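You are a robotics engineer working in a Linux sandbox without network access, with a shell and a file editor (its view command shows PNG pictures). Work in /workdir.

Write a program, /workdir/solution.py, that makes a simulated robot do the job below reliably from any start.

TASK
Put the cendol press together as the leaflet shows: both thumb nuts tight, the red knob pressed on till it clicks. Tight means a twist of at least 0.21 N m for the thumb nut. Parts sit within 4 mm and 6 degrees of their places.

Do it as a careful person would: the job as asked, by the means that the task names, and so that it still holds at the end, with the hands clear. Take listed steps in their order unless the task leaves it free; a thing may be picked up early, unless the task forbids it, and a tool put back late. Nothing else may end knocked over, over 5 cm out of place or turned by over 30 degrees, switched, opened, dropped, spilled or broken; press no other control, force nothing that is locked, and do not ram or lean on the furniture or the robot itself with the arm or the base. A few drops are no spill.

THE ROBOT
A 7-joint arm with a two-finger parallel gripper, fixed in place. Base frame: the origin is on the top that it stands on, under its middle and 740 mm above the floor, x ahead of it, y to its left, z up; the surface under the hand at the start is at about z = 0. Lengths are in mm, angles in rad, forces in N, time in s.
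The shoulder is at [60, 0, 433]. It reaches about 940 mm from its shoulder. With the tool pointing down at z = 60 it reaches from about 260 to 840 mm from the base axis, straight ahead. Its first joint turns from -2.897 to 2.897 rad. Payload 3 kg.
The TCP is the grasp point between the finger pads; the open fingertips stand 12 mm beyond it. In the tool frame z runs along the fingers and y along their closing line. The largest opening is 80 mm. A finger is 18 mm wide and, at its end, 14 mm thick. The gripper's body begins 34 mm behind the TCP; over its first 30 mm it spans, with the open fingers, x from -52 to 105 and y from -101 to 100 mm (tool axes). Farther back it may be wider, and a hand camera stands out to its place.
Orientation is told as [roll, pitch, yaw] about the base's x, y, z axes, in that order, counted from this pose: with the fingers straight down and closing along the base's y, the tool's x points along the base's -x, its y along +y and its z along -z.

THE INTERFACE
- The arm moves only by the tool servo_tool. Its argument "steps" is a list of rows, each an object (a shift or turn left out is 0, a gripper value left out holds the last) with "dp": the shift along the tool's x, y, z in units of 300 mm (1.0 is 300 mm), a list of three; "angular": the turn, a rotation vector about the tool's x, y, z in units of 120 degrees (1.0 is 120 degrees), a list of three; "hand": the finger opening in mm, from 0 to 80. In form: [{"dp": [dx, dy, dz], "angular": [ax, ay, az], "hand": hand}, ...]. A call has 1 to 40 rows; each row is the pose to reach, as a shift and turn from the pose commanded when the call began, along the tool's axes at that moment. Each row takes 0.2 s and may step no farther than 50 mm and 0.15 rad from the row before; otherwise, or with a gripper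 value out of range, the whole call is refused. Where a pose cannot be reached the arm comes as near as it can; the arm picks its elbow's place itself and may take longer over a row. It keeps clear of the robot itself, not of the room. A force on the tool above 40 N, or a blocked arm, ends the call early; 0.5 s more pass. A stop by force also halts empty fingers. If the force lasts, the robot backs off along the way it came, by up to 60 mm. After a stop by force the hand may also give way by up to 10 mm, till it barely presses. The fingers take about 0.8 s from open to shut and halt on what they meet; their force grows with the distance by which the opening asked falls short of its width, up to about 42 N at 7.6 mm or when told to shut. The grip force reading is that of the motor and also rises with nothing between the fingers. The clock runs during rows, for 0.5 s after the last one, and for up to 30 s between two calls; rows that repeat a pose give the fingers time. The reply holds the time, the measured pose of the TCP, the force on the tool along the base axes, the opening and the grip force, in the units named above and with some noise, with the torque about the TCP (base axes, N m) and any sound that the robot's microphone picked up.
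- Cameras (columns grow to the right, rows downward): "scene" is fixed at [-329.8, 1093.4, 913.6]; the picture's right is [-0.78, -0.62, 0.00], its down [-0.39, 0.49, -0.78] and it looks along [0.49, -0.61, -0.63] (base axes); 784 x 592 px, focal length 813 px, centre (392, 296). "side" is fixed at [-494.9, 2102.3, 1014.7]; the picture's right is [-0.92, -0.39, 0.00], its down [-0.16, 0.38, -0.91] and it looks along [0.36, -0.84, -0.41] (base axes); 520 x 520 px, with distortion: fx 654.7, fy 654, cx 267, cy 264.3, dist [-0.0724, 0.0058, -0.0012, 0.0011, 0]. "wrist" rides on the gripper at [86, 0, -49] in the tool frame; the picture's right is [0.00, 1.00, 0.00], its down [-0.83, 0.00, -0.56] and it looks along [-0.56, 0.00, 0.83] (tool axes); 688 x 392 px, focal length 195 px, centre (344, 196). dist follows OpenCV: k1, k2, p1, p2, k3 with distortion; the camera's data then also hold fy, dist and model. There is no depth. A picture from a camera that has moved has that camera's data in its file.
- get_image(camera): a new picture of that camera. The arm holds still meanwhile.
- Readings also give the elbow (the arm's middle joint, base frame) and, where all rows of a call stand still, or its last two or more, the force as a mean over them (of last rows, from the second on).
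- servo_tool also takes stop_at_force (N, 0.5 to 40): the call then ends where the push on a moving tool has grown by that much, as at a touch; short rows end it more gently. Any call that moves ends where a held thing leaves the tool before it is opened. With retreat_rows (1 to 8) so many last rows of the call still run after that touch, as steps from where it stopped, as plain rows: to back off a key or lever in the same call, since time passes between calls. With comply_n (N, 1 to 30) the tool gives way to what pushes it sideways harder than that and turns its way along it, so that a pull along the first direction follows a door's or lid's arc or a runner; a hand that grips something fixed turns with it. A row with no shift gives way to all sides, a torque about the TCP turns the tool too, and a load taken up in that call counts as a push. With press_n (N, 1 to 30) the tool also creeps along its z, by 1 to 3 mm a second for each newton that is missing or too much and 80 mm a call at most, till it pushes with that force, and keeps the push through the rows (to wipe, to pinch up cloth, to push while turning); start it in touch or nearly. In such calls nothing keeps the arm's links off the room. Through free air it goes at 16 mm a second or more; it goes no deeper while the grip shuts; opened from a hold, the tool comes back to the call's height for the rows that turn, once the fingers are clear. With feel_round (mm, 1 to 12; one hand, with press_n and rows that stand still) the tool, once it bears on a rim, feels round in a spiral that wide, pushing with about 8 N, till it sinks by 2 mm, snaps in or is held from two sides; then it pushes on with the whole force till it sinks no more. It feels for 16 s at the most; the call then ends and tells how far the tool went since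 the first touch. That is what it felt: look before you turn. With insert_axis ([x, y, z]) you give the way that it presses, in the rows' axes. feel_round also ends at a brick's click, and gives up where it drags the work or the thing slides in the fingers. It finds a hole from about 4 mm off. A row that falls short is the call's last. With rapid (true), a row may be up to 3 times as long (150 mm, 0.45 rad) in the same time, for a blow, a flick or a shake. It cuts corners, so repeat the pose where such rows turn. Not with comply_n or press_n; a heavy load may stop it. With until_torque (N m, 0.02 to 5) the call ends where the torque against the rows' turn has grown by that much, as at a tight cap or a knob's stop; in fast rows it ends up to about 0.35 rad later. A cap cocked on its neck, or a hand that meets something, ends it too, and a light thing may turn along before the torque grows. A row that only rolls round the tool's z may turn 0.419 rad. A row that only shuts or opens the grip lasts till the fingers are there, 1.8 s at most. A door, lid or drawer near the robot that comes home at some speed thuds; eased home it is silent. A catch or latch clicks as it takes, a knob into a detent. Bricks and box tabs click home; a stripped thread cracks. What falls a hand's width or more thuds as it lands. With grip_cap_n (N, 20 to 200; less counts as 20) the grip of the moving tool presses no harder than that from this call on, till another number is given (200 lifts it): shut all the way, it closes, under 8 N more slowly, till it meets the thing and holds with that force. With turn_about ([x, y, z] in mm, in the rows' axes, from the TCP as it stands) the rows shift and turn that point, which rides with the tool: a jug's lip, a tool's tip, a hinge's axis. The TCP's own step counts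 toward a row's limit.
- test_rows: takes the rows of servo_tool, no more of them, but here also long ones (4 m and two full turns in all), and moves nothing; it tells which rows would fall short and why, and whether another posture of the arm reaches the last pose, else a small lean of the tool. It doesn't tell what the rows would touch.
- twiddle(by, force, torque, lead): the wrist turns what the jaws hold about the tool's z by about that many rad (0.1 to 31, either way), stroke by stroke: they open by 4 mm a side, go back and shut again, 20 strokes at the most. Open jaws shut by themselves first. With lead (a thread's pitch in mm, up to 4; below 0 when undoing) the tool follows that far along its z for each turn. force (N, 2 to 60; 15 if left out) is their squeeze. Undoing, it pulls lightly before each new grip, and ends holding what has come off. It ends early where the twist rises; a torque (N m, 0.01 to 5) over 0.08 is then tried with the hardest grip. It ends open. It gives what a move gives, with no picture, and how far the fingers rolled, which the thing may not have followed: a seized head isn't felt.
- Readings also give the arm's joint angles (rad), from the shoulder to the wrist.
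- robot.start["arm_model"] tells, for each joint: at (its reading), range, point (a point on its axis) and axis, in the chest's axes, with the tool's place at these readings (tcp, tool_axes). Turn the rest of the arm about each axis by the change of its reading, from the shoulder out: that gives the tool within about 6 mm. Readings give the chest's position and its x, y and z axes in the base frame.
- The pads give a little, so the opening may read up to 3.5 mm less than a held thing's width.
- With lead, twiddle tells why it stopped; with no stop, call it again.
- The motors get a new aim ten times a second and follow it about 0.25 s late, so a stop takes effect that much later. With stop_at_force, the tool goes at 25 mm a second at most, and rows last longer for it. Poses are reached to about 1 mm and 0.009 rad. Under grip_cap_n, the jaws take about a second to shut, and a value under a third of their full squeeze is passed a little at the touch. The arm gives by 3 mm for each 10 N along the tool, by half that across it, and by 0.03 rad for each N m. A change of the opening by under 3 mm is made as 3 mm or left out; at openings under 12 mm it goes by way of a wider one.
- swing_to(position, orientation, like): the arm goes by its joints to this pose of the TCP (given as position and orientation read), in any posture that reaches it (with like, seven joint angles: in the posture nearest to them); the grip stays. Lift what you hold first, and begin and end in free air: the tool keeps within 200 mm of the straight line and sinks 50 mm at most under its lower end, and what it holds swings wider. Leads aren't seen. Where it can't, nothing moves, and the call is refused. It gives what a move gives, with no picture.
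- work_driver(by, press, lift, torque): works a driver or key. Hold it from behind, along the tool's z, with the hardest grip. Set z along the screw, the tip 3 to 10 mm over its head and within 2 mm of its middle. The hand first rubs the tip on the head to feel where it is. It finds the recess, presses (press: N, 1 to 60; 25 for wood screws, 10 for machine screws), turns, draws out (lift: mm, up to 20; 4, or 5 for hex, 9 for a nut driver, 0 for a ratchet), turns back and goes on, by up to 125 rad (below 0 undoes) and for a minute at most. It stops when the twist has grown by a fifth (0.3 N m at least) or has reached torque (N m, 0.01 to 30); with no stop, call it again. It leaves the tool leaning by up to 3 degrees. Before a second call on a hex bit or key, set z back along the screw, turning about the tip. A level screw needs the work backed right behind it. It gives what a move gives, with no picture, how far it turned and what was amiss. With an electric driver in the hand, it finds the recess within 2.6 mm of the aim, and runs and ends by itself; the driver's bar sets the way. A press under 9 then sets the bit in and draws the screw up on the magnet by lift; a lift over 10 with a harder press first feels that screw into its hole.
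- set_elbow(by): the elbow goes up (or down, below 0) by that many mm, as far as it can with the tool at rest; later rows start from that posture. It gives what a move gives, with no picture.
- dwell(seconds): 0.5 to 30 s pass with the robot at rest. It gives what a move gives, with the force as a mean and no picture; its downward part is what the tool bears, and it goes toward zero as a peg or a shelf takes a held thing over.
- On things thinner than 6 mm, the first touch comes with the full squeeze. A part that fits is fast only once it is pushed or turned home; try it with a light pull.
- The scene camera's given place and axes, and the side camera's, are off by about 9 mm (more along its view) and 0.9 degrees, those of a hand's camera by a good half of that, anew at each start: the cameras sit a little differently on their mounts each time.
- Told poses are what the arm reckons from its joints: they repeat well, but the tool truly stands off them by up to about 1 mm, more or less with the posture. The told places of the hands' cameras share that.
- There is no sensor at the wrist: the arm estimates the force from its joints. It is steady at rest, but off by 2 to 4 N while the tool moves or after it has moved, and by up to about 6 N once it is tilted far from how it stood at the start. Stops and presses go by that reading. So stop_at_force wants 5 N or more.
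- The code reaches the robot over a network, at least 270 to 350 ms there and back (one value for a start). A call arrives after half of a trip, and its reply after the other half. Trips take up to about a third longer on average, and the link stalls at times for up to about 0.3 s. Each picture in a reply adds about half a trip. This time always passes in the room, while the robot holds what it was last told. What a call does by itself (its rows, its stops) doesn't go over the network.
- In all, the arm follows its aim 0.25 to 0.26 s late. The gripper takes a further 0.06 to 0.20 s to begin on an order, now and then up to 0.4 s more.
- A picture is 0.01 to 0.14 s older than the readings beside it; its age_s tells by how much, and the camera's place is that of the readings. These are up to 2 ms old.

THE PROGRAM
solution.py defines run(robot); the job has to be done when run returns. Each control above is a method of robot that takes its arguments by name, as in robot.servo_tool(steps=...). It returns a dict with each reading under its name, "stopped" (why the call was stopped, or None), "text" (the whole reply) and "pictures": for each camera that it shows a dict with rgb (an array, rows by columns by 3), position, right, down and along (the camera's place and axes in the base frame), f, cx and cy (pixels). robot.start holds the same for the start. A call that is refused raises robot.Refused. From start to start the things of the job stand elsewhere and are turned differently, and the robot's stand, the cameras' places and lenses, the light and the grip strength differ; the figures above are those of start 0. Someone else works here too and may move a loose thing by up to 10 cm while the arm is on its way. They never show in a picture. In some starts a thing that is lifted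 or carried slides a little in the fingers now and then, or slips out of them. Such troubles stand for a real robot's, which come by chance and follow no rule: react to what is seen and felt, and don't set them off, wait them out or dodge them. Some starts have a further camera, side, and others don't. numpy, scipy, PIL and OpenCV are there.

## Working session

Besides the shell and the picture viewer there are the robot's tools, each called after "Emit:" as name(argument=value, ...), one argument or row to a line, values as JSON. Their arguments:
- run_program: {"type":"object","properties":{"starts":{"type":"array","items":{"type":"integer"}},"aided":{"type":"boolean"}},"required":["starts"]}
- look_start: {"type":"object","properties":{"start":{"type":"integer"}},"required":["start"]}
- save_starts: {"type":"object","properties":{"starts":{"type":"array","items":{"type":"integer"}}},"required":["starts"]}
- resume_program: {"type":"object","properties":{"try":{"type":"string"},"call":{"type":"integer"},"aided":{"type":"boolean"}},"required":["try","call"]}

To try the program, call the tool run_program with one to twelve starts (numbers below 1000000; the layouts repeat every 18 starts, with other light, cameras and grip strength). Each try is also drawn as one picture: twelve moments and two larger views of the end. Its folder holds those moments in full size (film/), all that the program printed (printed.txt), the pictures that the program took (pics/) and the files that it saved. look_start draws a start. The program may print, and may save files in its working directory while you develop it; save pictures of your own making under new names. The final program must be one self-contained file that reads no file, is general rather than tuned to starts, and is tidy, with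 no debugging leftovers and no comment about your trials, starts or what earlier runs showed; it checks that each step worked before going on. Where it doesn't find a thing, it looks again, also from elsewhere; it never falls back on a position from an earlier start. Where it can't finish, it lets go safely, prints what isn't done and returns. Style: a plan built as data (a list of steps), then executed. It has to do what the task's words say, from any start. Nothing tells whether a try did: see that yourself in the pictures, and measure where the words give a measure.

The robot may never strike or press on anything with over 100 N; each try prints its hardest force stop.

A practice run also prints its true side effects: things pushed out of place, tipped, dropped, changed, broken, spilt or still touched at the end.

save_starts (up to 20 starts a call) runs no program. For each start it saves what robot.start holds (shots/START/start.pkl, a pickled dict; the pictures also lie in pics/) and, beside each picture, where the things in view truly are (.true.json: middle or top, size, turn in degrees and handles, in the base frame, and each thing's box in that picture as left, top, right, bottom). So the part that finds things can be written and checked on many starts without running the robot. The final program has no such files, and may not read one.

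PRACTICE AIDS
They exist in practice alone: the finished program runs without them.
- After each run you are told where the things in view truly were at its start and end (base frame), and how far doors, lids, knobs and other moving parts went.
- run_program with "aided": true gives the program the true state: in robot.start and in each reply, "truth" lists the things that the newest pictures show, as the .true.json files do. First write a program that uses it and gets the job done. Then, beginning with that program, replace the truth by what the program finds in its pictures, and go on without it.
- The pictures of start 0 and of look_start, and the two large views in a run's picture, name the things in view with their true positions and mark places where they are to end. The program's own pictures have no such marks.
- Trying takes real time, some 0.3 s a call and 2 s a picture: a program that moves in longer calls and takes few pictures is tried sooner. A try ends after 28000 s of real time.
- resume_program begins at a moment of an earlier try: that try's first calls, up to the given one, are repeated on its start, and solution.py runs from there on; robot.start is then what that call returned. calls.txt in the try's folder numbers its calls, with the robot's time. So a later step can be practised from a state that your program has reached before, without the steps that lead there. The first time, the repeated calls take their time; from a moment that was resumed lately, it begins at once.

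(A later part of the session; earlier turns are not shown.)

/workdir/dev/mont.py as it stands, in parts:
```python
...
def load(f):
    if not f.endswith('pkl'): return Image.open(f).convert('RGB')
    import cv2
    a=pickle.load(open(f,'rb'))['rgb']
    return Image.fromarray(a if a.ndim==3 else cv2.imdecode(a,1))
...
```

```bash
cd /workdir && cat src/i_scout.py src/j_parts.py
```

```text
# -------------------------------------------------------------------- keeping track of the things
# A gaze is the camera's distance, and the hand's turn and tilt in degrees.

CALIBRATION_GAZES = [(310, -80, 5), (320, -40, 40), (290, 0, 15), (320, 40, 40), (310, 80, 5)]
SEARCH_GAZES = [(300, -45, 10), (300, 0, 32), (300, 45, 10)]
SLIDE = (0.5, 0.3, 3, 2, 0.5, 1)    # how a thing may move in the fingers: x along their line, z up
TRAYS = {"blue tray": ("bowl", "sieve", "knob", "lid", "plunger", "barrel"),
         "ribbed tray": ("yoke", "cradle", "spacer", "spacer", "nut", "nut")}


class Scout(Eyes):
    """Leads the camera about, and keeps the arm's model of the table true."""

    def __init__(self, arm):
        super().__init__(arm)
        self.base = None
        self.clarity = 0.8      # how well the held thing's edges showed when it was taken
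        self.unmoved = set()    # things that were missed in a picture, yet found in their places

    def tour(self, point, gazes):
        return [self.look() for gaze in gazes if self.arm.gaze(point * (1, 1, 0) + 15 * UP, *gaze)]

    def overview(self, direction, yaw=0.0):
        return self.tour(SHOULDER + apply(turn(z=direction), (330, 0, 0)), [(410, yaw, 10)])

    def sight(self, kind, views, middle):
        """Add one of the large things, looking farther and farther round until it shows."""
        for aside in (0, -40, 40, -80, 80, -120, 120):
            direction = bearing(middle) + aside
            views += self.overview(direction) if aside else []
            spot = SHOULDER + apply(turn(z=aside), middle - SHOULDER)
            fit = self.find(kind, views[-3:], spot, 420)
            if fit and fit.score() > GONE + 0.1:
                self.arm.things.append(Thing(kind, fit.pose))
                return self.arm.things[-1]
        raise Trouble(f"the {kind} is nowhere to be seen")

    def survey(self):
        """Find everything on the table, and calibrate the camera on the way."""
        arm, scene = self.arm, self.arm.robot.start["pictures"]["scene"]
        arm.move(at_height(arm.aim, max(arm.aim[2, 3], 335)))
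        arm.things[1:] = [Thing("unseen", np.eye(4))]
        watched = scene["position"] - scene["along"] * scene["position"][2] / scene["along"][2]
        views = self.overview(bearing(watched)) or [self.look()]
        self.balance(views[0])
        self.base = self.sight("base", views, apply(views[0].camera(), 150 * UP))
        middle = self.base.pose[:3, 3]
        for aside in (-20, 20):
            views += self.overview(bearing(middle) + aside, -aside)
        leaflet, *trays = (self.sight(kind, views, middle) for kind in ("leaflet", *TRAYS))
        beside = (inverse(leaflet.pose) @ trays[1].pose)[0, 3]
        arm.things[1:2] = [Thing("fence", leaflet.pose @ wall) for wall in (
            shift(y=97), turn(z=-90 * np.sign(beside)) @ shift(y=abs(beside) + 290))]
        views += self.tour(middle, CALIBRATION_GAZES)
        for _ in range(2):
            self.calibrate(self.base, views)
        for thing in (leaflet, *trays):
            self.seek(thing, views, 130, GONE + 0.1)
        for tray in trays:
            near = self.tour(tray.pose[:3, 3], SEARCH_GAZES)
            for kind in TRAYS[tray.kind]:
                arm.things.append(self.seek(Thing(kind, tray.pose), near))
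            views += near
        self.adjust([thing for thing in arm.things if thing.kind in PATCHES], views)

    def seek(self, thing, views=None, radius=280, sure=SURE):
        """Find a thing round its last place: in the views, else by looking there and elsewhere."""
        last = thing.pose[:3, 3]
        spots = [last] + sorted((other.pose[:3, 3] for other in self.arm.things
                                 if other.kind in FLOORS), key=lambda spot: length(spot - last))
        for spot, seen in [(last, views)] * bool(views) + [(spot, None) for spot in spots]:
            seen = seen or self.tour(spot, SEARCH_GAZES)
            fit = self.find(thing.kind, seen, spot, radius, thing) if seen else None
            NOTE("seek", thing.kind, fit and fit.score(), fit and fit.pose[:3, 3])  # DEV
            if fit and fit.score() > sure:
                self.put(thing, self.resting(thing.kind, fit.pose))
                return thing
        raise Trouble(f"the {thing.kind} is nowhere to be seen")

    def put(self, thing, pose):
        """Note a thing's new pose; what is built on the base goes with it."""
        period = PERIODS.get(thing.kind, 360)
        thing.pose = pose @ turn(z=period * round((heading(thing.pose) - heading(pose)) / period))
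        for part in self.arm.things:
            if part.seat is not None:
                part.pose = self.base.pose @ part.seat

    def track(self, thing, views):
        """Follow a thing in new views; false if they show that it has left its place."""
        fit = Fit(thing.kind, thing.pose, views, self.arm.others(thing))
        if fit.count < 20:
            return True
        score = fit.snap(4, 4, 0, 0, 0, 2 * (thing.kind in PERIODS)).refine().score()
        NOTE("track", thing.kind, fit.count, round(score, 2), motion(inverse(thing.pose) @ fit.pose))  # DEV
        if score > SURE and apart(fit.pose, thing.pose) > 2:
            self.put(thing, upright(fit.pose, thing.pose[2, 3]))
        return score > GONE or fit.quality > SURE

    def review(self, views, near):
        """Check the loose things near one of them, and seek the missing; true if none was."""
        gone = [thing for thing in self.arm.others()
                if thing.kind in PATCHES and thing.seat is None and thing not in self.unmoved
                and apart(thing.pose, near.pose) < 230 and not self.track(thing, views)]
        for thing in gone:
            before = thing.pose
            if apart(self.seek(thing).pose, before) < 5:
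                self.unmoved.add(thing)
        return not gone

    def pinpoint(self, thing, views, *but):
        """A thing's pose in close views. Its height is left free, so that errors of the camera's
        place shift it just as they shift the part in the hand."""
        slack = {"post": 0.6, "base": 0.6}.get(thing.kind, 2.0)
        spin = slack * (thing.kind in PERIODS)
        fit = Fit(thing.kind, thing.pose, views, self.arm.others(thing, *but),
                  (slack, slack, 0.5, 0.02, 0.02, spin / 2 + 0.01))
        fit = fit.or_snapped(0.05, 2, 2, 0, 0, 0, 2 * spin)
        NOTE("pinpoint", thing.kind, fit.count, round(fit.quality, 2), motion(inverse(thing.pose) @ fit.pose), "err", ERR(thing.kind, fit.pose))  # DEV
        return fit.pose if fit.quality > 0.4 else thing.pose

    def gauge(self, views, settling=None):
        """Find how the held thing sits in the fingers: as it has just settled, or after a slide."""
        arm, before = self.arm, self.arm.pose @ self.arm.hold
        kind, views = arm.held.kind, [view.riding() for view in views]
        if settling:
            fit = Fit(kind, before, views, [], settling).or_snapped(0.05, 6, 6, 0, 0, 0, 0)
            self.clarity = fit.quality
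        else:
            pinch = upright(arm.pose @ turn(z=90), arm.pose[2, 3])

            def slid(down):
                pose = shift(z=-down) @ before
                return Fit(kind, pose, views, [], SLIDE, inverse(pose) @ pinch)
            fit = slid(0).or_snapped(0.08, 0, 0, 6, 0, 0, 0)
            if fit.quality < 0.9 * self.clarity:
                wide = max((slid(down).snap(0, 0, 2, 12, 0, 0).refine() for down in range(-8, 25, 4)),
                           key=lambda other: other.quality * min(other.count / max(fit.count, 1), 1))
                fit = wide if wide.quality > fit.quality + 0.1 else fit
        NOTE("gauge", kind, fit.count, round(fit.quality, 2), round(fit.strayed(before), 1), motion(inverse(arm.pose) @ fit.pose @ inverse(arm.hold)), "err", ERR(kind, fit.pose))  # DEV
        if fit.quality > GONE and (settling or fit.strayed(before) > 0.5):
            arm.hold = inverse(arm.pose) @ fit.pose


# ------------------------------------------------------------------------ how the parts are held

@dataclass
class Handling:
    grips: list         # poses of the tool in the part's axes, the best first
    opening: int        # of the fingers on their way to the part
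    width: float        # what they read when they hold it
    play: tuple = (2, 2, 0.3, 0.7, 0.7, 1.5)    # how it may shift and turn as they shut
    step_back: float = 35   # from over its seat, for the camera to see the seat past it

    @property
    def inside(self):
        return self.opening < self.width

    @property
    def gripping(self):
        return self.width + 14 if self.inside else 0

    @property
    def released(self):
        return min(self.opening, round(self.width + 12))


def grips(z, *tilts):
    return [shift(z=z) @ tool(0, tilt) for tilt in tilts]


HANDLING = {
    "bowl": Handling([shift(0, side * 49.5, 38) @ tool(0, 0, side * 13) for side in (1, -1)],
                     24, 4.5, (2, 2, 2, 3, 3, 2)),
    "cradle": Handling([shift(z=7) @ tool(yaw) for yaw in (35, -35, 60, -60, 90, 15, -15)],
                       4, 16.5),
    "spacer": Handling(grips(71, 15, 0, 30, -15), 40, 18.3),
    "sieve": Handling(grips(21.5, 0, 20, -20), 76, 58),
    "barrel": Handling(grips(53, 0, 20, -20), 70, 48),
    "plunger": Handling(grips(128, 20, 0, -20), 34, 8.1),
    "lid": Handling([shift(2, 0, 17.5) @ tool(0, 42), shift(1.5, 0, 26.3) @ tool(0, 42),
                     shift(-2, 0, 17.5) @ tool(0, -42)], 70, 51.5),
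    "yoke": Handling([shift(37, 0, 10) @ tool(0, tilt) for tilt in (20, 0)],
                     50, 27.6, step_back=-25),
    "nut": Handling(grips(17, 0), 44, 28.8),
    "knob": Handling(grips(24, 15, 0, 30), 60, 39.1),
}


def spins(kind):
    """The turns under which a part is the same."""
    return [turn(z=yaw) for yaw in range(0, 360, PERIODS.get(kind, 10))]


def holes(kind):
    """The points under a part that have to meet their counterparts."""
    return np.array([(-POST, 0, 0), (POST, 0, 0)] if kind in LONG else [(0, 0, 0)], float)


def ways_down(cost, pose, opening, shut, aside=0.0):
    """From above all loose things down to a pose, at the last slanting toward the robot if asked."""
    standoff = shift(*(aside * unit(pose[:3, 3] * (1, 1, 0)) + 65 * UP)) @ pose
    straight = [at_height(standoff, max(standoff[2, 3] + 40, 190)), standoff]
    leaned = [leaned_out(above) for above in straight]
    return [Way(cost + aside / 30, above + [shift(z=15) @ pose, pose], opening, shut)
            for above in ([straight] if np.allclose(straight, leaned) else [leaned, straight])]
```

```bash
cd /workdir && cat src/k_fitter.py src/l_plan.py
```

```text
# ------------------------------------------------------------------------------------- the work

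ATTEMPTS = 5
TOUCH = 13          # N that end a descent
LIFT = 22           # N that end a withdrawal
PUSH = 30           # N that end a push
SNUG = 0.3          # N m that a nut has to withstand, with a margin over the 0.21 asked for
FIRM = 0.5          # N m with which it is then pulled up
PITCH = 1.25
THREAD = 8.0        # mm that a nut goes down its thread


class Fitter:
    """Takes the parts and builds them into the press."""

    def __init__(self, robot):
        self.arm = Pilot(robot)
        self.scout = Scout(self.arm)
        self.way_out = []       # poses by which the hand leaves its work
        self.pinched = None     # the point of the held part at which the fingers shut

    def seat(self, step):
        return self.scout.base.pose @ shift(step.x, 0, step.z)

    def built(self, kind):
        return next(thing for thing in self.arm.things if thing.kind == kind)

    # Taking a part

    def ways_to_seat(self, step, hold):
        """Ways down to a step's seat for a hand that holds the part so."""
        handling = HANDLING[step.kind]
        top = max(thing.pose[2, 3] + height(thing.kind) for thing in self.arm.things
                  if thing.seat is not None or thing is self.scout.base)
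        for spin, level in product(spins(step.kind), {top, max(step.guides[0][1], POST_TOP)}):
            pose = self.seat(step) @ spin @ inverse(hold)
            askew = abs(pose[:3, 0] @ self.seat(step)[:3, 1])
            yield Way(3 * askew * (step.kind == "nut") + 2 * (level < top - 5),
                      [shift(z=level + 14 - step.z) @ pose, pose], handling.released, handling.width)

    def way_to_grip(self, part, step):
        arm, handling = self.arm, HANDLING[part.kind]
        at_seat = [arm.choose(self.ways_to_seat(step, inverse(grip)), part) for grip in handling.grips]
        usable = [(rank / 3 + way.cost, grip)
                  for rank, (grip, way) in enumerate(zip(handling.grips, at_seat)) if way]
        for opening, aside in product((handling.opening, handling.released), (0, 45)):
            way = arm.choose(sum((ways_down(cost, part.pose @ spin @ grip, opening, handling.width, aside)
                                  for cost, grip in usable for spin in spins(part.kind)), []), part)
            if way:
                return way
        return None

    def approach(self, part, way):
        """Follow a way down to a part; gives the views on it, or none if something had moved."""
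        arm, scout, views = self.arm, self.scout, []
        poses = [inverse(part.pose) @ pose for pose in way.poses]
        arm.tried.append(way.poses[-1])
        arm.travel(way.joints)
        arm.set_fingers(way.opening)
        for pose in poses[:2]:
            arm.go(part.pose @ pose)
            views.append(scout.look())
            if not scout.review(views[-1:], part):
                return []
        part.pose = upright(scout.pinpoint(part, views), part.pose[2, 3])
        self.way_out = [part.pose @ pose for pose in poses[-2::-1]]
        arm.go(part.pose @ poses[-2], 5, stop_at_force=10)
        arm.go(part.pose @ poses[-1], 3, stop_at_force=9)
        return views + [scout.look()]

    def withdraw(self):
        """Rise straight off the work, then leave by the way that the hand came, as far as it is free."""
        arm = self.arm
        poses = [pose for pose in self.way_out if pose[2, 3] > arm.aim[2, 3]]
        for pose in [at_height(arm.aim, first[2, 3]) for first in poses[:1]] + poses[1:]:
            if arm.gap(arm.joints) > 12 and not arm.can_pass([pose]):
                break
            arm.go(pose, 8, stop_at_force=LIFT)
        self.way_out = []

    def draw_out(self, part):
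        """Hook the fingers over a bar that lies too near the stand, and slide it toward free room."""
        arm, tray = self.arm, self.built("ribbed tray").pose
        bar = inverse(tray) @ part.pose
        bar = bar @ turn(z=180 * (abs(heading(bar)) > 90))
        both = [ways_down(abs(x) / 10, tray @ bar @ shift(x, -15, 24.5) @ tool(90, tilt), 60, 60, 40)
                for x, tilt in product((0, -15, 15), (60, 65))]
        one_end = [ways_down(12, tray @ bar @ shift(x, -28, 23) @ tool(90 + yaw, 50), 0, 0, 40)
                   for x, yaw in product((-70, 70), (0, -20, 20, -40, 40))]
        way = arm.choose(sum(both + one_end, []))
        if not way:
            raise Trouble(f"the hand has no room at the {part.kind}")
        if self.approach(part, way):
            arm.move(shift(z=-4.5) @ arm.aim, 1, stop_at_force=7)
            end = shift(np.clip(bar[0, 3], -10, 10), -4, bar[2, 3]) if way.opening else shift(y=50) @ bar
            steeper = shift(0, -14, 12) @ turn(x=14) @ shift(0, 14, -12)
            arm.move(tray @ end @ steeper @ inverse(tray @ bar) @ arm.aim, 4, 2, stop_at_force=12)
            self.way_out = [shift(z=80) @ arm.aim]
            self.withdraw()
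            self.scout.seek(part)

    def grip(self, part, step):
        arm, handling = self.arm, HANDLING[part.kind]
        for _ in range(6):
            way = self.way_to_grip(part, step)
            if not way and part.kind == "yoke":
                self.draw_out(part)
            elif not way:
                raise Trouble(f"the hand has no room at the {part.kind}")
            elif views := self.approach(part, way):
                break
        else:
            raise Trouble(f"the hand did not get to the {part.kind}")
        seen = self.scout.pinpoint(part, views)
        arm.settle(upright(seen, part.pose[2, 3]) @ inverse(part.pose) @ arm.aim, [(0, 0, 0)], 1)
        arm.set_fingers(handling.gripping)
        arm.held, arm.hold = part, inverse(arm.pose) @ seen
        self.check_hold([self.scout.look()], handling.play)

    def holding(self):
        return bool(self.arm.held) and abs(self.arm.width - HANDLING[self.arm.held.kind].width) < 3.5

    def check_hold(self, views, settling=None):
        if not self.holding():
            raise Trouble(f"the fingers do not hold the {self.arm.held.kind}")
        self.scout.gauge(views, settling)
        pinched = inverse(self.arm.hold)[:3, 3]
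        if settling:
            self.pinched = pinched
        elif length(pinched - self.pinched) > 7:
            raise Trouble(f"the {self.arm.held.kind} has slid too far in the fingers")

    # Bringing it to its seat

    def side_views(self, above, kind):
        """Views of the press from either side of a pose over it."""
        arm, views = self.arm, []
        ahead = unit((apply(above, CAMERA) - above[:3, 3]) * (1, 1, 0))
        for side in (-45, 45):
            offset = side * np.cross(UP, ahead) - HANDLING[kind].step_back * ahead + 10 * UP
            for aside in (shift(*(share * offset)) @ above for share in (1, 0.5)):
                if arm.can_pass([aside, above]):
                    arm.go(aside)
                    break
            views.append(self.scout.look())
        return views

    def carry(self, step):
        """Bring the held part over its seat; gives views of the press from there."""
        arm, scout = self.arm, self.scout
        for _ in range(3):
            way = arm.choose(self.ways_to_seat(step, arm.hold))
            if not way:
                break
            arm.tried.append(way.poses[-1])
            arm.travel(way.joints)
            views = self.side_views(way.poses[0], step.kind)
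            self.check_hold(views)
            if scout.base in scout.unmoved or scout.track(scout.base, views):
                scout.put(scout.base, upright(scout.pinpoint(scout.base, views), 0))
                arm.go(way.poses[0])
                if abs(arm.joints - way.joints).max() > 0.15:
                    arm.travel(way.joints)
                self.way_out = way.poses[:1]
                return views
            scout.review(views, scout.base)
        raise Trouble(f"the {step.kind} could not be brought over its place")

    def target(self, step, guide, level, views):
        """Where the held part has to be to pass onto its guide, as the views show it."""
        scout, base = self.scout, self.scout.base

        def centre(thing, *but):
            return apply(scout.pinpoint(thing, views, *but), (level - thing.pose[2, 3]) * UP)
        yaw = heading(self.arm.aim @ self.arm.hold)
        if guide == "post" or step.kind in LONG:
            tips = [centre(Thing("post", base.pose @ shift(step.x + x)), base)
                    for x in holes(step.kind)[:, 0]]
            if step.kind in LONG:
                yaw += wrap(np.degrees(np.arctan2(*(tips[1] - tips[0])[1::-1])) - yaw, 180)
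        middle = np.mean(tips, 0) if guide == "post" else centre(self.built(guide))
        return shift(*middle[:2], level) @ turn(z=yaw)

    def foot(self):
        """The height of the held part's underside, at its higher end."""
        return apply(self.arm.pose @ self.arm.hold, holes(self.arm.held.kind))[:, 2].max()

    def lower(self, level, pace):
        """Lower the held part to a level, or until it bears on something."""
        arm = self.arm
        drop = (arm.aim @ arm.hold)[2, 3] - level
        return arm.move(shift(z=-drop) @ arm.aim, pace, stop_at_force=TOUCH)

    def hover(self, pose):
        arm = self.arm
        goal = shift(z=4) @ pose @ inverse(arm.hold)
        arm.go(goal, 4, stop_at_force=TOUCH)
        arm.settle(goal, apply(arm.hold, holes(arm.held.kind)))

    def thread(self, step, guide, level, views):
        """Pass the held part onto or into its guide, whose top is at a level."""
        arm, scout = self.arm, self.scout
        self.hover(self.target(step, guide, level, views))
        for offset in [(0, 0, 0)] * 2 + list(ring(1.0, 0, 6)):
            close = [scout.look()]
            self.check_hold(close)
            self.hover(shift(*offset) @ self.target(step, guide, level, views + close))
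            self.lower(level - 5.5, 1)
            self.check_hold([scout.look()])
            NOTE("gate", step.kind, guide, offset, round(self.foot() - level, 1), arm.force)  # DEV
            if self.foot() < level - 2.7:
                return
            arm.go(shift(z=level + 4 - self.foot()) @ arm.pose, 4)
        raise Trouble(f"the {step.kind} does not pass the {guide}")

    # Finishing it there

    def let_go(self):
        arm = self.arm
        arm.held.pose = arm.pose @ arm.hold
        arm.move(at_height(arm.aim, arm.pose[2, 3]))
        arm.set_fingers(HANDLING[arm.held.kind].released)
        arm.held = None

    def set_down(self, step):
        if self.foot() > step.z + 10:
            self.lower(step.z + 6, 2)
        self.lower(step.z - 1.5, 1)
        NOTE("down", step.kind, round(self.foot() - step.z, 1), self.arm.force)  # DEV
        if (self.arm.pose @ self.arm.hold)[2, 3] > step.z + 3:
            raise Trouble(f"the {step.kind} sticks above its seat")
        self.let_go()

    def let_slide(self, step):
        """Let a part slide the last way down its guides by itself: in the fingers it would cant."""
        part = self.arm.held
        self.lower(self.foot() - 3, 1)
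        self.let_go()
        part.pose = upright(part.pose, step.z)

    def sweep(self, nut, sense):
        """How far the open hand can roll one way round a nut, in degrees."""
        arm, low = self.arm, nut.pose @ HANDLING["nut"].grips[0]
        for angle in range(0, sense * 90, sense * 5):
            if (arm.after(arm.joints, [low @ turn(z=angle + sense * 12)]) is None
                    or arm.room([low @ turn(z=angle + sense * 5)], arm.width, nut) < 4):
                break
        return angle

    def stroke(self, nut, span, torque, squeeze):
        """Grip the nut and turn it on; true if it withstood the torque."""
        arm, handling = self.arm, HANDLING["nut"]

        def centre():
            across = unit(arm.pose[:3, 1] * (1, 1, 0))
            nut.pose = shift(*(0.5 * across * (across @ (arm.pose - nut.pose)[:3, 3]))) @ nut.pose
        start, end = (handling.grips[0] @ turn(z=angle) for angle in span)
        arm.go(nut.pose @ start, turning=14)
        arm.set_fingers(0, grip_cap_n=squeeze)
        if abs(arm.width - handling.width) > 3.5:
            raise Trouble("the fingers do not find the nut")
        centre()
        arm.move(nut.pose @ end, until_torque=torque)
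        withstood = "torque" in (arm.reply["stopped"] or "")
        centre()
        arm.set_fingers(handling.released)
        return withstood

    def screw_tight(self, step):
        """Turn the nut down stroke by stroke. The pads slip before the thread takes harm."""
        arm, nut = self.arm, self.arm.held
        self.let_go()
        left, stops = min(nut.pose[2, 3] - step.z + 1, THREAD), 0
        nut.pose = shift(*nut.pose[:2, 3], step.z) @ turn(z=heading(arm.aim @ DOWN))
        span = [self.sweep(nut, sense) for sense in (-1, 1)]
        if span[1] - span[0] < 30:
            raise Trouble("the hand has no room to turn the nut")
        while stops < 3:
            if left < -THREAD:
                raise Trouble("the nut does not come tight")
            nut.pose = at_height(nut.pose, step.z + max(left, 0))
            stops = stops + 1 if self.stroke(nut, span, SNUG, 25 + 4 * max(-left - 1, 0)) else 0
            left -= PITCH * (span[1] - span[0]) / 360
        nut.pose = at_height(nut.pose, step.z)
        for _ in range(2):
            self.stroke(nut, span, FIRM, 28)

    def push(self, depth):
        """Push straight down, a millimetre at a time; true once something has clicked."""
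        arm, rest = self.arm, self.arm.force[2]
        for _ in range(int(depth)):
            if "snap" in arm.heard or arm.force[2] - rest > PUSH:
                break
            arm.follow([shift(z=-1) @ arm.aim] * 3)
        return "snap" in arm.heard

    def press_home(self, step):
        """Press the knob on; should it slide up in the grip, press it with the shut fingers."""
        arm, knob = self.arm, self.arm.held
        clicked = self.push(self.foot() - step.z + 9)
        self.let_go()
        if not clicked:
            tips = apply(arm.aim, hand_skin(0))
            tip = tips[tips[:, 2] < tips[:, 2].min() + 1].mean(0)
            over = shift(*knob.pose[:2, 3], step.z + height("knob") + 7) @ shift(*-tip) @ arm.aim
            arm.through([at_height(arm.aim, over[2, 3]), over], 8)
            arm.set_fingers(0)
            clicked = self.push(20)
        knob.pose = at_height(knob.pose, step.z)
        if not clicked:
            raise Trouble("the knob did not click")

    def inspect(self, part, step):
        """Lift the hand off a part, and see that it sits in its place."""
        arm, scout = self.arm, self.scout
        self.withdraw()
        views = self.side_views(arm.aim, part.kind)
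        scout.put(scout.base, upright(scout.pinpoint(scout.base, views), 0))
        fit = Fit(part.kind, part.pose, views, arm.others(part), (2, 2, 2, 1, 1, 1)).refine()
        off = inverse(self.seat(step)) @ fit.pose
        NOTE("inspect", part.kind, fit.count, round(fit.quality, 2), off[:3, 3], round(lean(off), 1), "err", ERR(part.kind, fit.pose))  # DEV
        if fit.quality < GONE or length(off[:3, 3]) > 4 or lean(off) > 6:
            raise Trouble(f"the {part.kind} does not sit in its place")
        part.seat = shift(step.x, 0, step.z) @ turn(z=heading(off))
        part.pose = scout.base.pose @ part.seat

    def threaded(self, step):
        """Whether the held part has passed its last guide."""
        pose = self.arm.pose @ self.arm.hold
        return apart(pose, self.seat(step)) < 4 and lean(pose) < 15 and self.foot() < step.guides[-1][1] - 2

    def fit(self, part, step):
        arm = self.arm
        self.grip(part, step)
        if self.threaded(step):
            self.way_out = [shift(z=step.guides[0][1] + 14 - self.foot()) @ arm.aim]
        else:
            self.withdraw()
            self.check_hold([self.scout.look()])
            views = self.carry(step)
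            for guide, level in step.guides:
                self.thread(step, guide, level, views)
        step.finish(self, step)
        self.inspect(part, step)

    # When something goes wrong

    def set_aside(self):
        """Stand the held part on a free spot of a tray."""
        arm, part, handling = self.arm, self.arm.held, HANDLING[self.arm.held.kind]
        spots = [self.built("ribbed tray").pose @ shift(0, y, 19) for y in (-8, -22)] * (part.kind in LONG)
        spots += [self.built(tray).pose @ shift(x, y, 4)
                  for tray, x, y in product(TRAYS, (-70, 0, 70), (-70, 0, 70))]
        for _ in range(3):
            free = [spot @ spin for spot in spots for spin in spins(part.kind)[::1 if part.kind in LONG else 3]
                    if clearance(apply(shift(z=4) @ spot, skin(part.kind)), arm.others()) > 3]
            way = arm.choose(sum((ways_down(apart(pose, part.pose) / 200, pose @ inverse(arm.hold),
                                            handling.released, handling.width) for pose in free), []))
            if not way:
                break
            part.pose = way.poses[-1] @ arm.hold
            arm.travel(way.joints)
            if self.scout.review([self.scout.look()], part):
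                self.way_out = way.poses[-2::-1]
                arm.through(way.poses[1:] + [shift(z=-4) @ way.poses[-1]], 4, stop_at_force=TOUCH)
                self.let_go()
                return self.withdraw()
        raise Trouble(f"there is no place to put the {part.kind} down")

    def get_clear(self):
        """Take the hand out of the work, and put down what it holds."""
        arm = self.arm
        if self.holding():
            try:
                self.withdraw()
                return self.set_aside()
            except Trouble:
                if self.holding():
                    self.way_out = self.way_out or [arm.aim]
                    self.lower(0, 4)
        if arm.held:
            self.let_go()
        self.withdraw()

    def build(self, step):
        """Do one step of the plan, in several attempts if need be."""
        arm = self.arm
        arm.tried, arm.heard, self.scout.unmoved = [], "", set()
        part = min((thing for thing in arm.things if thing.kind == step.kind and thing.seat is None),
                   key=lambda thing: apart(thing.pose, self.seat(step)))
        for attempt in range(ATTEMPTS):
            try:
                if attempt:
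                    self.get_clear()
                    self.scout.seek(part)
                return self.fit(part, step)
            except Trouble as trouble:
                print(f"Trying again: {trouble}.")
        raise Trouble(f"the {step.kind} could not be fitted")


# ------------------------------------------------------------------------------------- the plan

@dataclass
class Step:
    kind: str
    x: float            # the part's place along the base
    z: float            # the height of its foot there
    guides: list        # what it passes onto on its way down, and the height of that thing's top
    finish: callable


PLAN = [
    Step("bowl", 0, 18, [("base", 24)], Fitter.set_down),
    Step("cradle", 0, 70, [("post", POST_TOP)], Fitter.set_down),
    Step("spacer", -POST, 78, [("post", POST_TOP)], Fitter.set_down),
    Step("spacer", POST, 78, [("post", POST_TOP)], Fitter.set_down),
    Step("sieve", 0, 71, [("cradle", 78)], Fitter.set_down),
    Step("barrel", 0, 82, [("sieve", 92)], Fitter.set_down),
    Step("plunger", 0, 82, [("barrel", 142)], Fitter.set_down),
    Step("lid", 0, 136, [("plunger", 230), ("barrel", 142)], Fitter.set_down),
    Step("yoke", 0, 152, [("plunger", 230), ("post", POST_TOP)], Fitter.let_slide),
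    Step("nut", -POST, 164, [("post", POST_TOP)], Fitter.screw_tight),
    Step("nut", POST, 164, [("post", POST_TOP)], Fitter.screw_tight),
    Step("knob", 0, 223, [("plunger", 230)], Fitter.press_home),
]


def run(robot):
    fitter, undone = Fitter(robot), list(PLAN)
    try:
        fitter.scout.survey()
        while undone:
            fitter.build(undone[0])
            print(f"The {undone.pop(0).kind} is in place.")
        print("The press is assembled.")
    except (Trouble, robot.Refused) as trouble:
        print(f"Stopping: {trouble}. Not fitted: {', '.join(step.kind for step in undone)}.")
```

```bash
cd /workdir && W=330 dev/tr.sh 042_start11 5 3; echo; W=330 dev/tr.sh 042_start0 5 3; ls dev; cat dev/mk.sh; cat dev/tr.sh
```

```text
226 t405.2 servo7 s22 p[217.9,529.5,90.4] o[-.001,-.001,2.267] F[-1.4,1.1,-3.3] w57.7/33.0 q[1.25,.66,.03,2.14,-.04,.34,-.96] 
227 t410.0 servo13 s22 p[218.1,529.4,190.1] o[.0,-.001,2.267] F[.4,2.0,-.7] w57.7/32.9 q[1.22,.41,.06,2.21,-.04,.52,-.96] 
gauge sieve 84 .75 .6 [-.23 -.23 .24 .58 .53 .02] err [.7 -.3 .5]
229 t414.2 swing p[248.8,400.1,301.0] o[.155,-.134,1.459] F[-1.7,1.2,-.5] w57.7/32.8 q[.53,-.14,.57,2.6,.46,.64,-.74] 
REFUSED swing_to it found no way there; nothing moved [-.19 -.7 1.12 2.99 .99 .77 -.53] [293. 178. 250.]
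>> Trying again: the arm was stopped on its way.
--
258 t472.4 servo7 s22 p[363.0,446.4,90.3] o[.0,.0,2.269] F[-2.7,.4,-2.8] w57.6/32.8 q[.95,.64,.02,2.19,-.04,.31,-1.26] 
259 t477.2 servo13 s22 p[363.5,446.6,190.2] o[-.002,.0,2.269] F[-.7,3.1,-1.9] w57.6/33.4 q[.92,.39,.05,2.26,-.04,.5,-1.26] 
gauge sieve 84 .68 .5 [-.33 .03 .32 .16 .49 .01] err [.2 -.2 .2]
261 t481.3 swing p[304.1,360.9,300.7] o[.169,-.098,1.115] F[-1.3,2.9,-2.0] w57.4/31.7 q[.37,-.16,.58,2.62,.46,.64,-.55] 
REFUSED swing_to it found no way there; nothing moved [-.2 -.72 1.14 2.99 1. .78 .16] [293. 178. 250.]
>> Trying again: the arm was stopped on its way.
--
288 t533.3 servo2 s22 p[362.7,376.3,40.5] o[-.002,.002,.871] F[-1.0,3.4,-.5] w56.9/32.9 q[.9,.71,-.0,2.32,-.01,.12,.03] 
289 t536.1 servo7 s22 p[363.0,375.6,90.0] o[-.002,.002,.871] F[-2.0,.1,-3.6] w56.9/32.1 q[.89,.56,.0,2.38,-.01,.2,.03] 
290 t540.9 servo13 s22 p[363.2,376.2,189.6] o[-.002,.002,.871] F[-1.2,.0,-4.2] w56.9/33.2 q[.88,.27,.01,2.45,-.01,.42,.03] 
gauge sieve 81 .64 .5 [-.2 .15 .22 -.27 .46 .01] err [-.1 -.2 -.9]
REFUSED swing_to it found no way there; nothing moved [-.17 -.66 1.09 2.99 .94 .74 .54] [294. 178. 250.]
>> Trying again: the arm was stopped on its way.

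435 t793.3 servo11 s10 p[340.5,39.8,36.1] o[.003,-.001,1.396] F[.9,.4,-.6] w44.5/.1 q[.14,.66,.0,2.85,.0,-.37,-1.26] 
436 t795.4 servo6 s9 p[340.6,39.7,21.1] o[.003,-.001,1.396] F[1.4,.3,.6] w44.5/.1 q[.14,.73,.0,2.82,.0,-.4,-1.26] 
MOVED nut [360. -18. 12.] [275. -19. 12.] tilt 0
pinpoint nut 185 .59 [. -.02 .12 -. -. .] err [-19.4 57.4 .1]
438 t797.6 servo1 p[340.6,39.7,21.1] o[.003,-.001,1.396] F[1.3,.1,.6] w0.0/32.5 q[.14,.73,.0,2.82,.0,-.4,-1.26] }
>> Trying again: the fingers do not hold the nut.
ba.py
base.py
cal.pkl
dims.py
dropexp.py
env.py
exp.sh
exp1.py
findtest.py
fitted.pkl
gaugetest.py
kin0.py
l.sh
lg.sh
mk.sh
mont.py
n.sh
null_.py
off.py
ortho.py
plantest.py
res.py
selfgap.py
show.py
slides.py
spy.py
sub.py
sumf.py
tail.py
tr.sh
two.sh
vis.py
#!/bin/bash
cd /workdir; cat src/[a-z]_*.py dev/spy.py dev/tail.py > solution.py; python3 -m py_compile solution.py && wc -l solution.py
#!/bin/bash
# tr.sh rundir before [max]: the lines before each trouble
grep -vE ' picture|## track' runs/$1/log.txt | grep -m${3:-9} -B${2:-4} -E '^>> (Trying|Stopping)' | sed 's/ M\[[^]]*\]//; s/{.stop_at_force.: \([0-9]*\)}/s\1/; s/force was asked.*//; s/{.mean force.:[^]]*\]//; s/{.grip_cap_n.: 200}//; s/  */ /g; s/\[ /[/g; s/ \]/]/g; s/\b0\././g; s/^## //' | cut -c1-${W:-200}
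```

```bash
cd /workdir && for d in runs/04[12]*; do grep -vE ' picture|## track' $d/log.txt | grep -B1 REFUSED | sed 's/ M\[[^]]*\]//; s/  */ /g; s/\b0\././g' | cut -c1-200 | grep -v '^--' | sed "s|^|${d#runs/} |" | head -12; done | head -70; cat dev/spy.py dev/tail.py dev/res.py dev/exp.sh
```

```text
041_start0 78 t143.0 servo1 {'grip_cap_n': 200} p[263.1,10.4,203.2] o[.14,-.213,2.604] F[.5,.3,-1.5] w4.5/.1 q[-.91,-1.72,1.69,3.03,1.5,1.87,-3.46] {'mean force': [.45,.23,-1.47]}
041_start0 REFUSED swing_to it found no way there; nothing moved [-.69 -1.18 1.11 2.95 1.09 1.57 -2.23] [283. 106. 290.]
041_start12 398 t657.1 servo1 {'grip_cap_n': 200} p[276.6,20.1,201.1] o[-.197,-.007,-1.517] F[-1.7,.4,-.4] w39.6/.1 q[-.9,-1.48,1.63,3.03,1.47,1.6,.74] {'mean force': [-1.73,.36,-.46],'hardest press of base,trunk
041_start12 REFUSED swing_to it found no way there; nothing moved [-.51 -.89 .89 2.98 .89 1.22 .52] [299. 89. 290.]
041_start16 80 t146.5 servo1 {'grip_cap_n': 200} p[263.3,9.9,203.5] o[-.143,.216,-.538] F[-.4,.0,.3] w3.1/.1 q[-.92,-1.67,1.67,3.03,1.48,1.82,-.32] {'mean force': [-.37,.05,.21]}
041_start16 REFUSED swing_to it found no way there; nothing moved [-.67 -1.02 .96 3.01 .92 1.34 -.03] [290. 54. 288.]
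042_start0 468 t855.4 swing p[431.2,125.9,208.9] o[.295,-.258,.168] F[1.2,1.0,1.3] w28.1/41.6 q[-.57,.07,1.0,2.75,1.37,.17,-1.14] 
042_start0 REFUSED swing_to it found no way there; nothing moved [-.17 .32 1.04 2.55 2.54 -.5 -.46] [284. 190. 209.]
042_start11 229 t414.2 swing p[248.8,400.1,301.0] o[.155,-.134,1.459] F[-1.7,1.2,-.5] w57.7/32.8 q[.53,-.14,.57,2.6,.46,.64,-.74] 
042_start11 REFUSED swing_to it found no way there; nothing moved [-.19 -.7 1.12 2.99 .99 .77 -.53] [293. 178. 250.]
042_start11 261 t481.3 swing p[304.1,360.9,300.7] o[.169,-.098,1.115] F[-1.3,2.9,-2.0] w57.4/31.7 q[.37,-.16,.58,2.62,.46,.64,-.55] 
042_start11 REFUSED swing_to it found no way there; nothing moved [-.2 -.72 1.14 2.99 1. .78 .16] [293. 178. 250.]
042_start11 ## gauge sieve 81 .64 .5 [-.2 .15 .22 -.27 .46 .01] err [-.1 -.2 -.9]
042_start11 REFUSED swing_to it found no way there; nothing moved [-.17 -.66 1.09 2.99 .94 .74 .54] [294. 178. 250.]
042_start11 ## gauge sieve 85 .66 .4 [-.23 -. .09 .24 .51 . ] err [ .4 -.4 .2]
042_start11 REFUSED swing_to it found no way there; nothing moved [-.18 -.67 1.09 2.99 .95 .75 -.87] [295. 177. 250.]
042_start11 356 t679.5 swing p[389.2,363.0,208.2] o[-.176,-.379,.922] F[-2.2,1.1,-2.5] w57.4/33.2 q[1.2,.28,-.51,2.5,-1.26,-.03,1.12] 
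042_start11 REFUSED swing_to it found no way there; nothing moved [ 1.55 .31 -1.06 2.55 -2.55 -.51 .66] [293. 179. 213.]
042_start9 471 t799.8 swing p[413.9,-11.2,187.8] o[.147,-.185,-.373] F[.6,1.6,-.4] w29.2/28.8 q[-.66,.11,.83,2.85,1.2,-.06,-.68] 
042_start9 REFUSED swing_to it found no way there; nothing moved [-1.3 .32 1.77 2.74 2.51 -.54 -2.07] [291. 63. 238.]
042_start9 528 t918.5 swing p[467.6,379.2,239.2] o[.482,.431,-.871] F[1.3,1.3,-1.8] w28.1/29.0 q[-.1,.44,.91,2.34,1.25,.05,.42] 
042_start9 REFUSED swing_to it found no way there; nothing moved [-1.31 .3 1.78 2.75 2.52 -.54 1.07] [290. 64. 239.]
042_start9 560 t991.5 swing p[472.0,301.9,260.1] o[.201,-.522,.826] F[-.2,.5,-1.7] w29.4/29.4 q[-.18,.19,.87,2.49,1.25,.14,-1.44] 
042_start9 REFUSED swing_to it found no way there; nothing moved [-1.28 .32 1.75 2.74 2.51 -.55 -2.43] [291. 63. 238.]
042_start9 593 t1063.2 swing p[347.4,382.5,240.6] o[-.423,.211,2.557] F[1.1,1.3,-1.3] w29.4/29.2 q[1.38,.16,-.59,2.55,-1.39,.03,-.41] 
042_start9 REFUSED swing_to it found no way there; nothing moved [ 2.12 .23 -1.48 2.65 -2.68 -.54 -.08] [241. 183. 238.]

# ---- development wrapper
import pickle as _pk, time as _time
np.set_printoptions(precision=2,suppress=True,linewidth=200)
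NAMES={'press base':'base','enamel bowl':'bowl','cradle plate':'cradle','yoke bar':'yoke','sieve cup':'sieve','barrel lid':'lid','thumb nut':'nut','palm knob':'knob','cendol press leaflet':'leaflet','draining tray':'blue tray'}
class Spy:
    STD=('t','position','orientation','ft_force','moment','width','grasp_force','joint angles','elbow','chest position','chest axes','stopped','text','pictures','truth','arm_model',"joints allow a turn about the tool's z of",'stops so far','taken')
    def __init__(s,r):
        s.r=r; s.start=r.start; s.Refused=r.Refused; s.n=0; s.np=0; s.last=r.start; s.truth=r.start.get('truth'); s.log=open('log.txt','w',buffering=1); s.tag=''; s.extra={}
        import builtins
        def pr(*a,**k): builtins.print(*a,**k); builtins.print('>>',*a,file=s.log)
        globals()['print']=pr; globals()['SPY']=s
    def note(s,*a):
        import builtins; builtins.print('##',*a,file=s.log)
    def __getattr__(s,name):
        def call(**k):
            try: rep=getattr(s.r,name)(**k)
            except s.r.Refused as e:
                s.log.write(f'REFUSED {name} {e} {np.round(k.get("like",0),2)} {np.round(k.get("position",0))}\n'); raise
            s.n+=1
            kk={a:b for a,b in k.items() if a not in('steps','position','orientation','like')}
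            if name=='get_image':
                s.truth=rep.get('truth')
                pc=rep['pictures'][k['camera']]
                _pk.dump(dict(pc,rgb=cv2.imencode('.png',pc['rgb'])[1],reading={a:b for a,b in s.last.items() if a!='pictures'},truth=s.truth,**s.extra),open(f'{s.n:03d}_{s.tag}.pkl','wb'))
                s.log.write(f'{s.n} picture {s.tag}\n')
            elif 'position' in rep:
                s.last=rep
                ex={a:b for a,b in rep.items() if a not in s.STD and not a.startswith('stopped')}
                s.log.write(f"{s.n} t{rep['t']} {name[:5]}{len(k.get('steps',[])) or ''} {kk or ''} p{rep['position']} o{rep['orientation']} F{rep['ft_force']} M{rep['moment']} w{rep['width']}/{rep['grasp_force']} q{np.round(rep['joint angles'],2).tolist()} {(rep['stopped'] or '')[:60].replace('the force on the tool changed by as much as','force')} {ex or ''}\n".replace(', ',','))
            else: s.log.write(f"{s.n} {name} {rep['text']}\n")
            return rep
        return call
def true_things(truth):
    return [Thing(NAMES.get(t['name'],t['name']),shift(t['centre'][0],t['centre'][1],t['foot_top_z'][0])@turn(z=t['yaw'])) for t in truth or [] if NAMES.get(t['name'],t['name']) in SOLIDS]
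def NOTE(*a):
    if 'SPY' in globals(): SPY.note(*a)
def ERR(kind,pose):
    T=true_things(SPY.truth) if 'SPY' in globals() else []
    if kind=='post': T=[Thing('post',t.pose@shift(x)) for t in T if t.kind=='base' for x in(-POST,POST)]
    T=[t for t in T if t.kind==kind]
    if not T: return None
    t=min(T,key=lambda t:apart(t.pose,pose))
    return np.r_[(pose-t.pose)[:3,3],[wrap(heading(pose)-heading(t.pose),PERIODS[kind])] if kind in PERIODS else []].round(1)
_run=run
def run(robot):
    import sys,traceback
    spy=Spy(robot); look=Eyes.look; build=Fitter.build; cur={'k':'survey','old':[]}
    def look2(self):
        f=sys._getframe(1)
        while f.f_code.co_name.startswith('<'): f=f.f_back
        a=self.arm; spy.tag=cur['k']+'_'+f.f_code.co_name
        spy.extra=dict(mount=self.mount,told=self.told_mount,grey=getattr(self,'grey',None),hold=a.hold,held=a.things.index(a.held) if a.held else None,things=[(t.kind,t.pose,t.seat) for t in a.things])
        v=look(self)
        for t in spy.truth or []:
            k=NAMES.get(t['name'],t['name']); c=np.array(t['centre']); same=[o for o in cur['old'] if o[0]==k]
            if len(same)<(2 if k in('nut','spacer') else 1) and all(length(o[1]-c)>5 for o in same): cur['old'].append([k,c]); continue
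            o=min(same,key=lambda o:length(o[1]-c))
            if length(o[1]-c)>3:
                if k!=cur['k'] or not a.held: spy.note('MOVED',k,o[1],c,'tilt',t['tilt'])
                if len(same)>1: o=[q for q in same if not any(length(q[1]-u['centre'])<3 for u in spy.truth if u is not t)]; o=min(o or same,key=lambda o:length(o[1]-c))
                o[1]=c
        return v
    def build2(self,step):
        cur['k']=step.kind; spy.note('STEP',step.kind,step.x,'cpu',round(_time.process_time())); return build(self,step)
    Eyes.look=look2; Fitter.build=build2
    import builtins
    globals()['print']=lambda *a:(builtins.print('>>',*a,file=spy.log),'is in place' in str(a[0]) or builtins.print(*a))
    try: _run(spy)
    except Exception: print(traceback.format_exc()[-700:])
# res.py RUN CALL STEPINDEX [free] : builds a solution that goes on from a saved state
import sys,glob,pickle,os,base64
run,call,idx=sys.argv[1],int(sys.argv[2]),int(sys.argv[3])
fs=[f for f in glob.glob(f'/workdir/runs/{run}/*.pkl') if int(os.path.basename(f).split('_')[0])<=call]
p=pickle.load(open(max(fs,key=lambda f:int(os.path.basename(f).split('_')[0])),'rb'))
st={k:p[k] for k in('mount','told','grey','hold','held','things')}
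src=''.join(open(f).read() for f in sorted(glob.glob('/workdir/src/[a-z]_*.py')))+open('/workdir/dev/spy.py').read()
src+=f'''
import base64
_st=_pk.loads(base64.b64decode({base64.b64encode(pickle.dumps(st))!r}))
def _init(self,arm): self.arm=arm; self.told_mount=_st['told']; self.mount=_st['mount']; self.grey=_st['grey']
Eyes.__init__=_init
def _survey(self):
    a=self.arm; a.things=[Thing(*t) for t in _st['things']]; a.hold=_st['hold']; a.held=None if _st['held'] is None else a.things[_st['held']]
    if a.held: a.opening=HANDLING[a.held.kind].gripping
    self.base=next(t for t in a.things if t.kind=='base')
    for s in _done:
        seat=shift(s.x,0,s.z)
        t=min((t for t in a.things if t.kind==s.kind),key=lambda t:length((t.pose-self.base.pose@seat)[:3,3]))
        if t.seat is None: t.seat=seat; t.pose=self.base.pose@seat
Scout.survey=_survey
_done=PLAN[:{idx}]; del PLAN[:{idx}]
'''+open('/workdir/dev/tail.py').read()
open('/workdir/solution.py','w').write(src)
#!/bin/bash
# exp.sh : stdin is the experiment's run()
cd /workdir; cat src/[a-z]_*.py dev/spy.py - > solution.py; python3 -m py_compile solution.py && wc -l solution.py
```

```bash
cd /workdir && cat > dev/swings.py <<'EOF'
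import re,glob,numpy as np,pickle
R=np.array([[-2.862, 2.862], [-1.728, 1.728], [-2.862, 2.862], [0.105, 3.010],[-2.862, 2.862], [-0.576, 3.124], [-3.648, 2.077]])
rows=[]
for f in glob.glob('runs/0[34]*/log.txt'):
    for l in open(f):
        if ' swing' in l and 'REFUSED' not in l:
            q=np.array(eval(re.search(r' q(\[[^]]*\])',l)[1])); rows.append((f[5:-8],l.split()[0],q))
Q=np.array([r[2] for r in rows]); print(len(Q))
for j in range(7): print(j+1,np.sort(Q[:,j])[:6],np.sort(Q[:,j])[-8:],R[j])
s=pickle.load(open(glob.glob('shots/0/start.pkl')[0],'rb')); print(s['arm_model'])
EOF
python3 dev/swings.py
```

```text
1362
1 [-2.35 -2.35 -2.35 -2.35 -2.35 -2.06] [1.93 1.93 1.94 2.02 2.08 2.3  2.37 2.65] [-2.862  2.862]
2 [-0.9  -0.83 -0.83 -0.76 -0.75 -0.66] [0.97 0.98 1.   1.02 1.04 1.06 1.24 1.25] [-1.728  1.728]
3 [-2.47 -2.15 -2.08 -2.06 -2.01 -1.87] [1.68 1.68 1.87 1.95 1.96 1.96 1.96 1.96] [-2.862  2.862]
4 [0.56 0.57 0.87 0.93 1.02 1.03] [2.99 2.99 2.99 2.99 3.   3.   3.01 3.01] [0.105 3.01 ]
5 [-2.75 -2.72 -2.7  -2.67 -2.64 -2.62] [2.32 2.35 2.36 2.37 2.38 2.45 2.46 2.65] [-2.862  2.862]
6 [-0.57 -0.56 -0.56 -0.55 -0.55 -0.54] [1.64 1.66 1.66 1.68 1.72 1.74 1.88 1.89] [-0.576  3.124]
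7 [-3.45 -3.36 -3.34 -3.34 -3.34 -3.34] [1.72 1.75 1.76 1.77 1.79 1.86 1.86 1.9 ] [-3.648  2.077]
{'at': [0.39427, 0.00681, 0.00192, 2.40053, -0.00035, 0.73461, 0.39549], 'range': [[-2.86234, 2.86234], [-1.72788, 1.72788], [-2.86234, 2.86234], [0.10472, 3.03687], [-2.86234, 2.86234], [-0.57596, 3.12414], [-3.64774, 2.07694]], 'point': [[60.0, 0.0, 0.0], [60.0, 0.0, 0.0], [62.0, 0.8, 316.0], [138.1, 32.7, 315.5], [432.0, 155.6, 85.7], [432.0, 155.6, 85.7], [513.1, 189.5, -21.4]], 'axis': [[0.0, 0.0, 1.0], [-0.3841, 0.9233, 0.0], [0.0063, 0.0026, 1.0], [-0.3858, 0.9226, 0.0], [0.6181, 0.2585, -0.7423], [-0.3861, 0.9225, -0.0002], [-0.0003, -0.0004, -1.0]], 'slides': [False, False, False, False, False, False, False], 'tcp': [513.1, 189.4, -121.4], 'tool_axes': [[-1.0, -0.0009, 0.0003], [-0.0009, 1.0, -0.0004], [-0.0003, -0.0004, -1.0]]}
```

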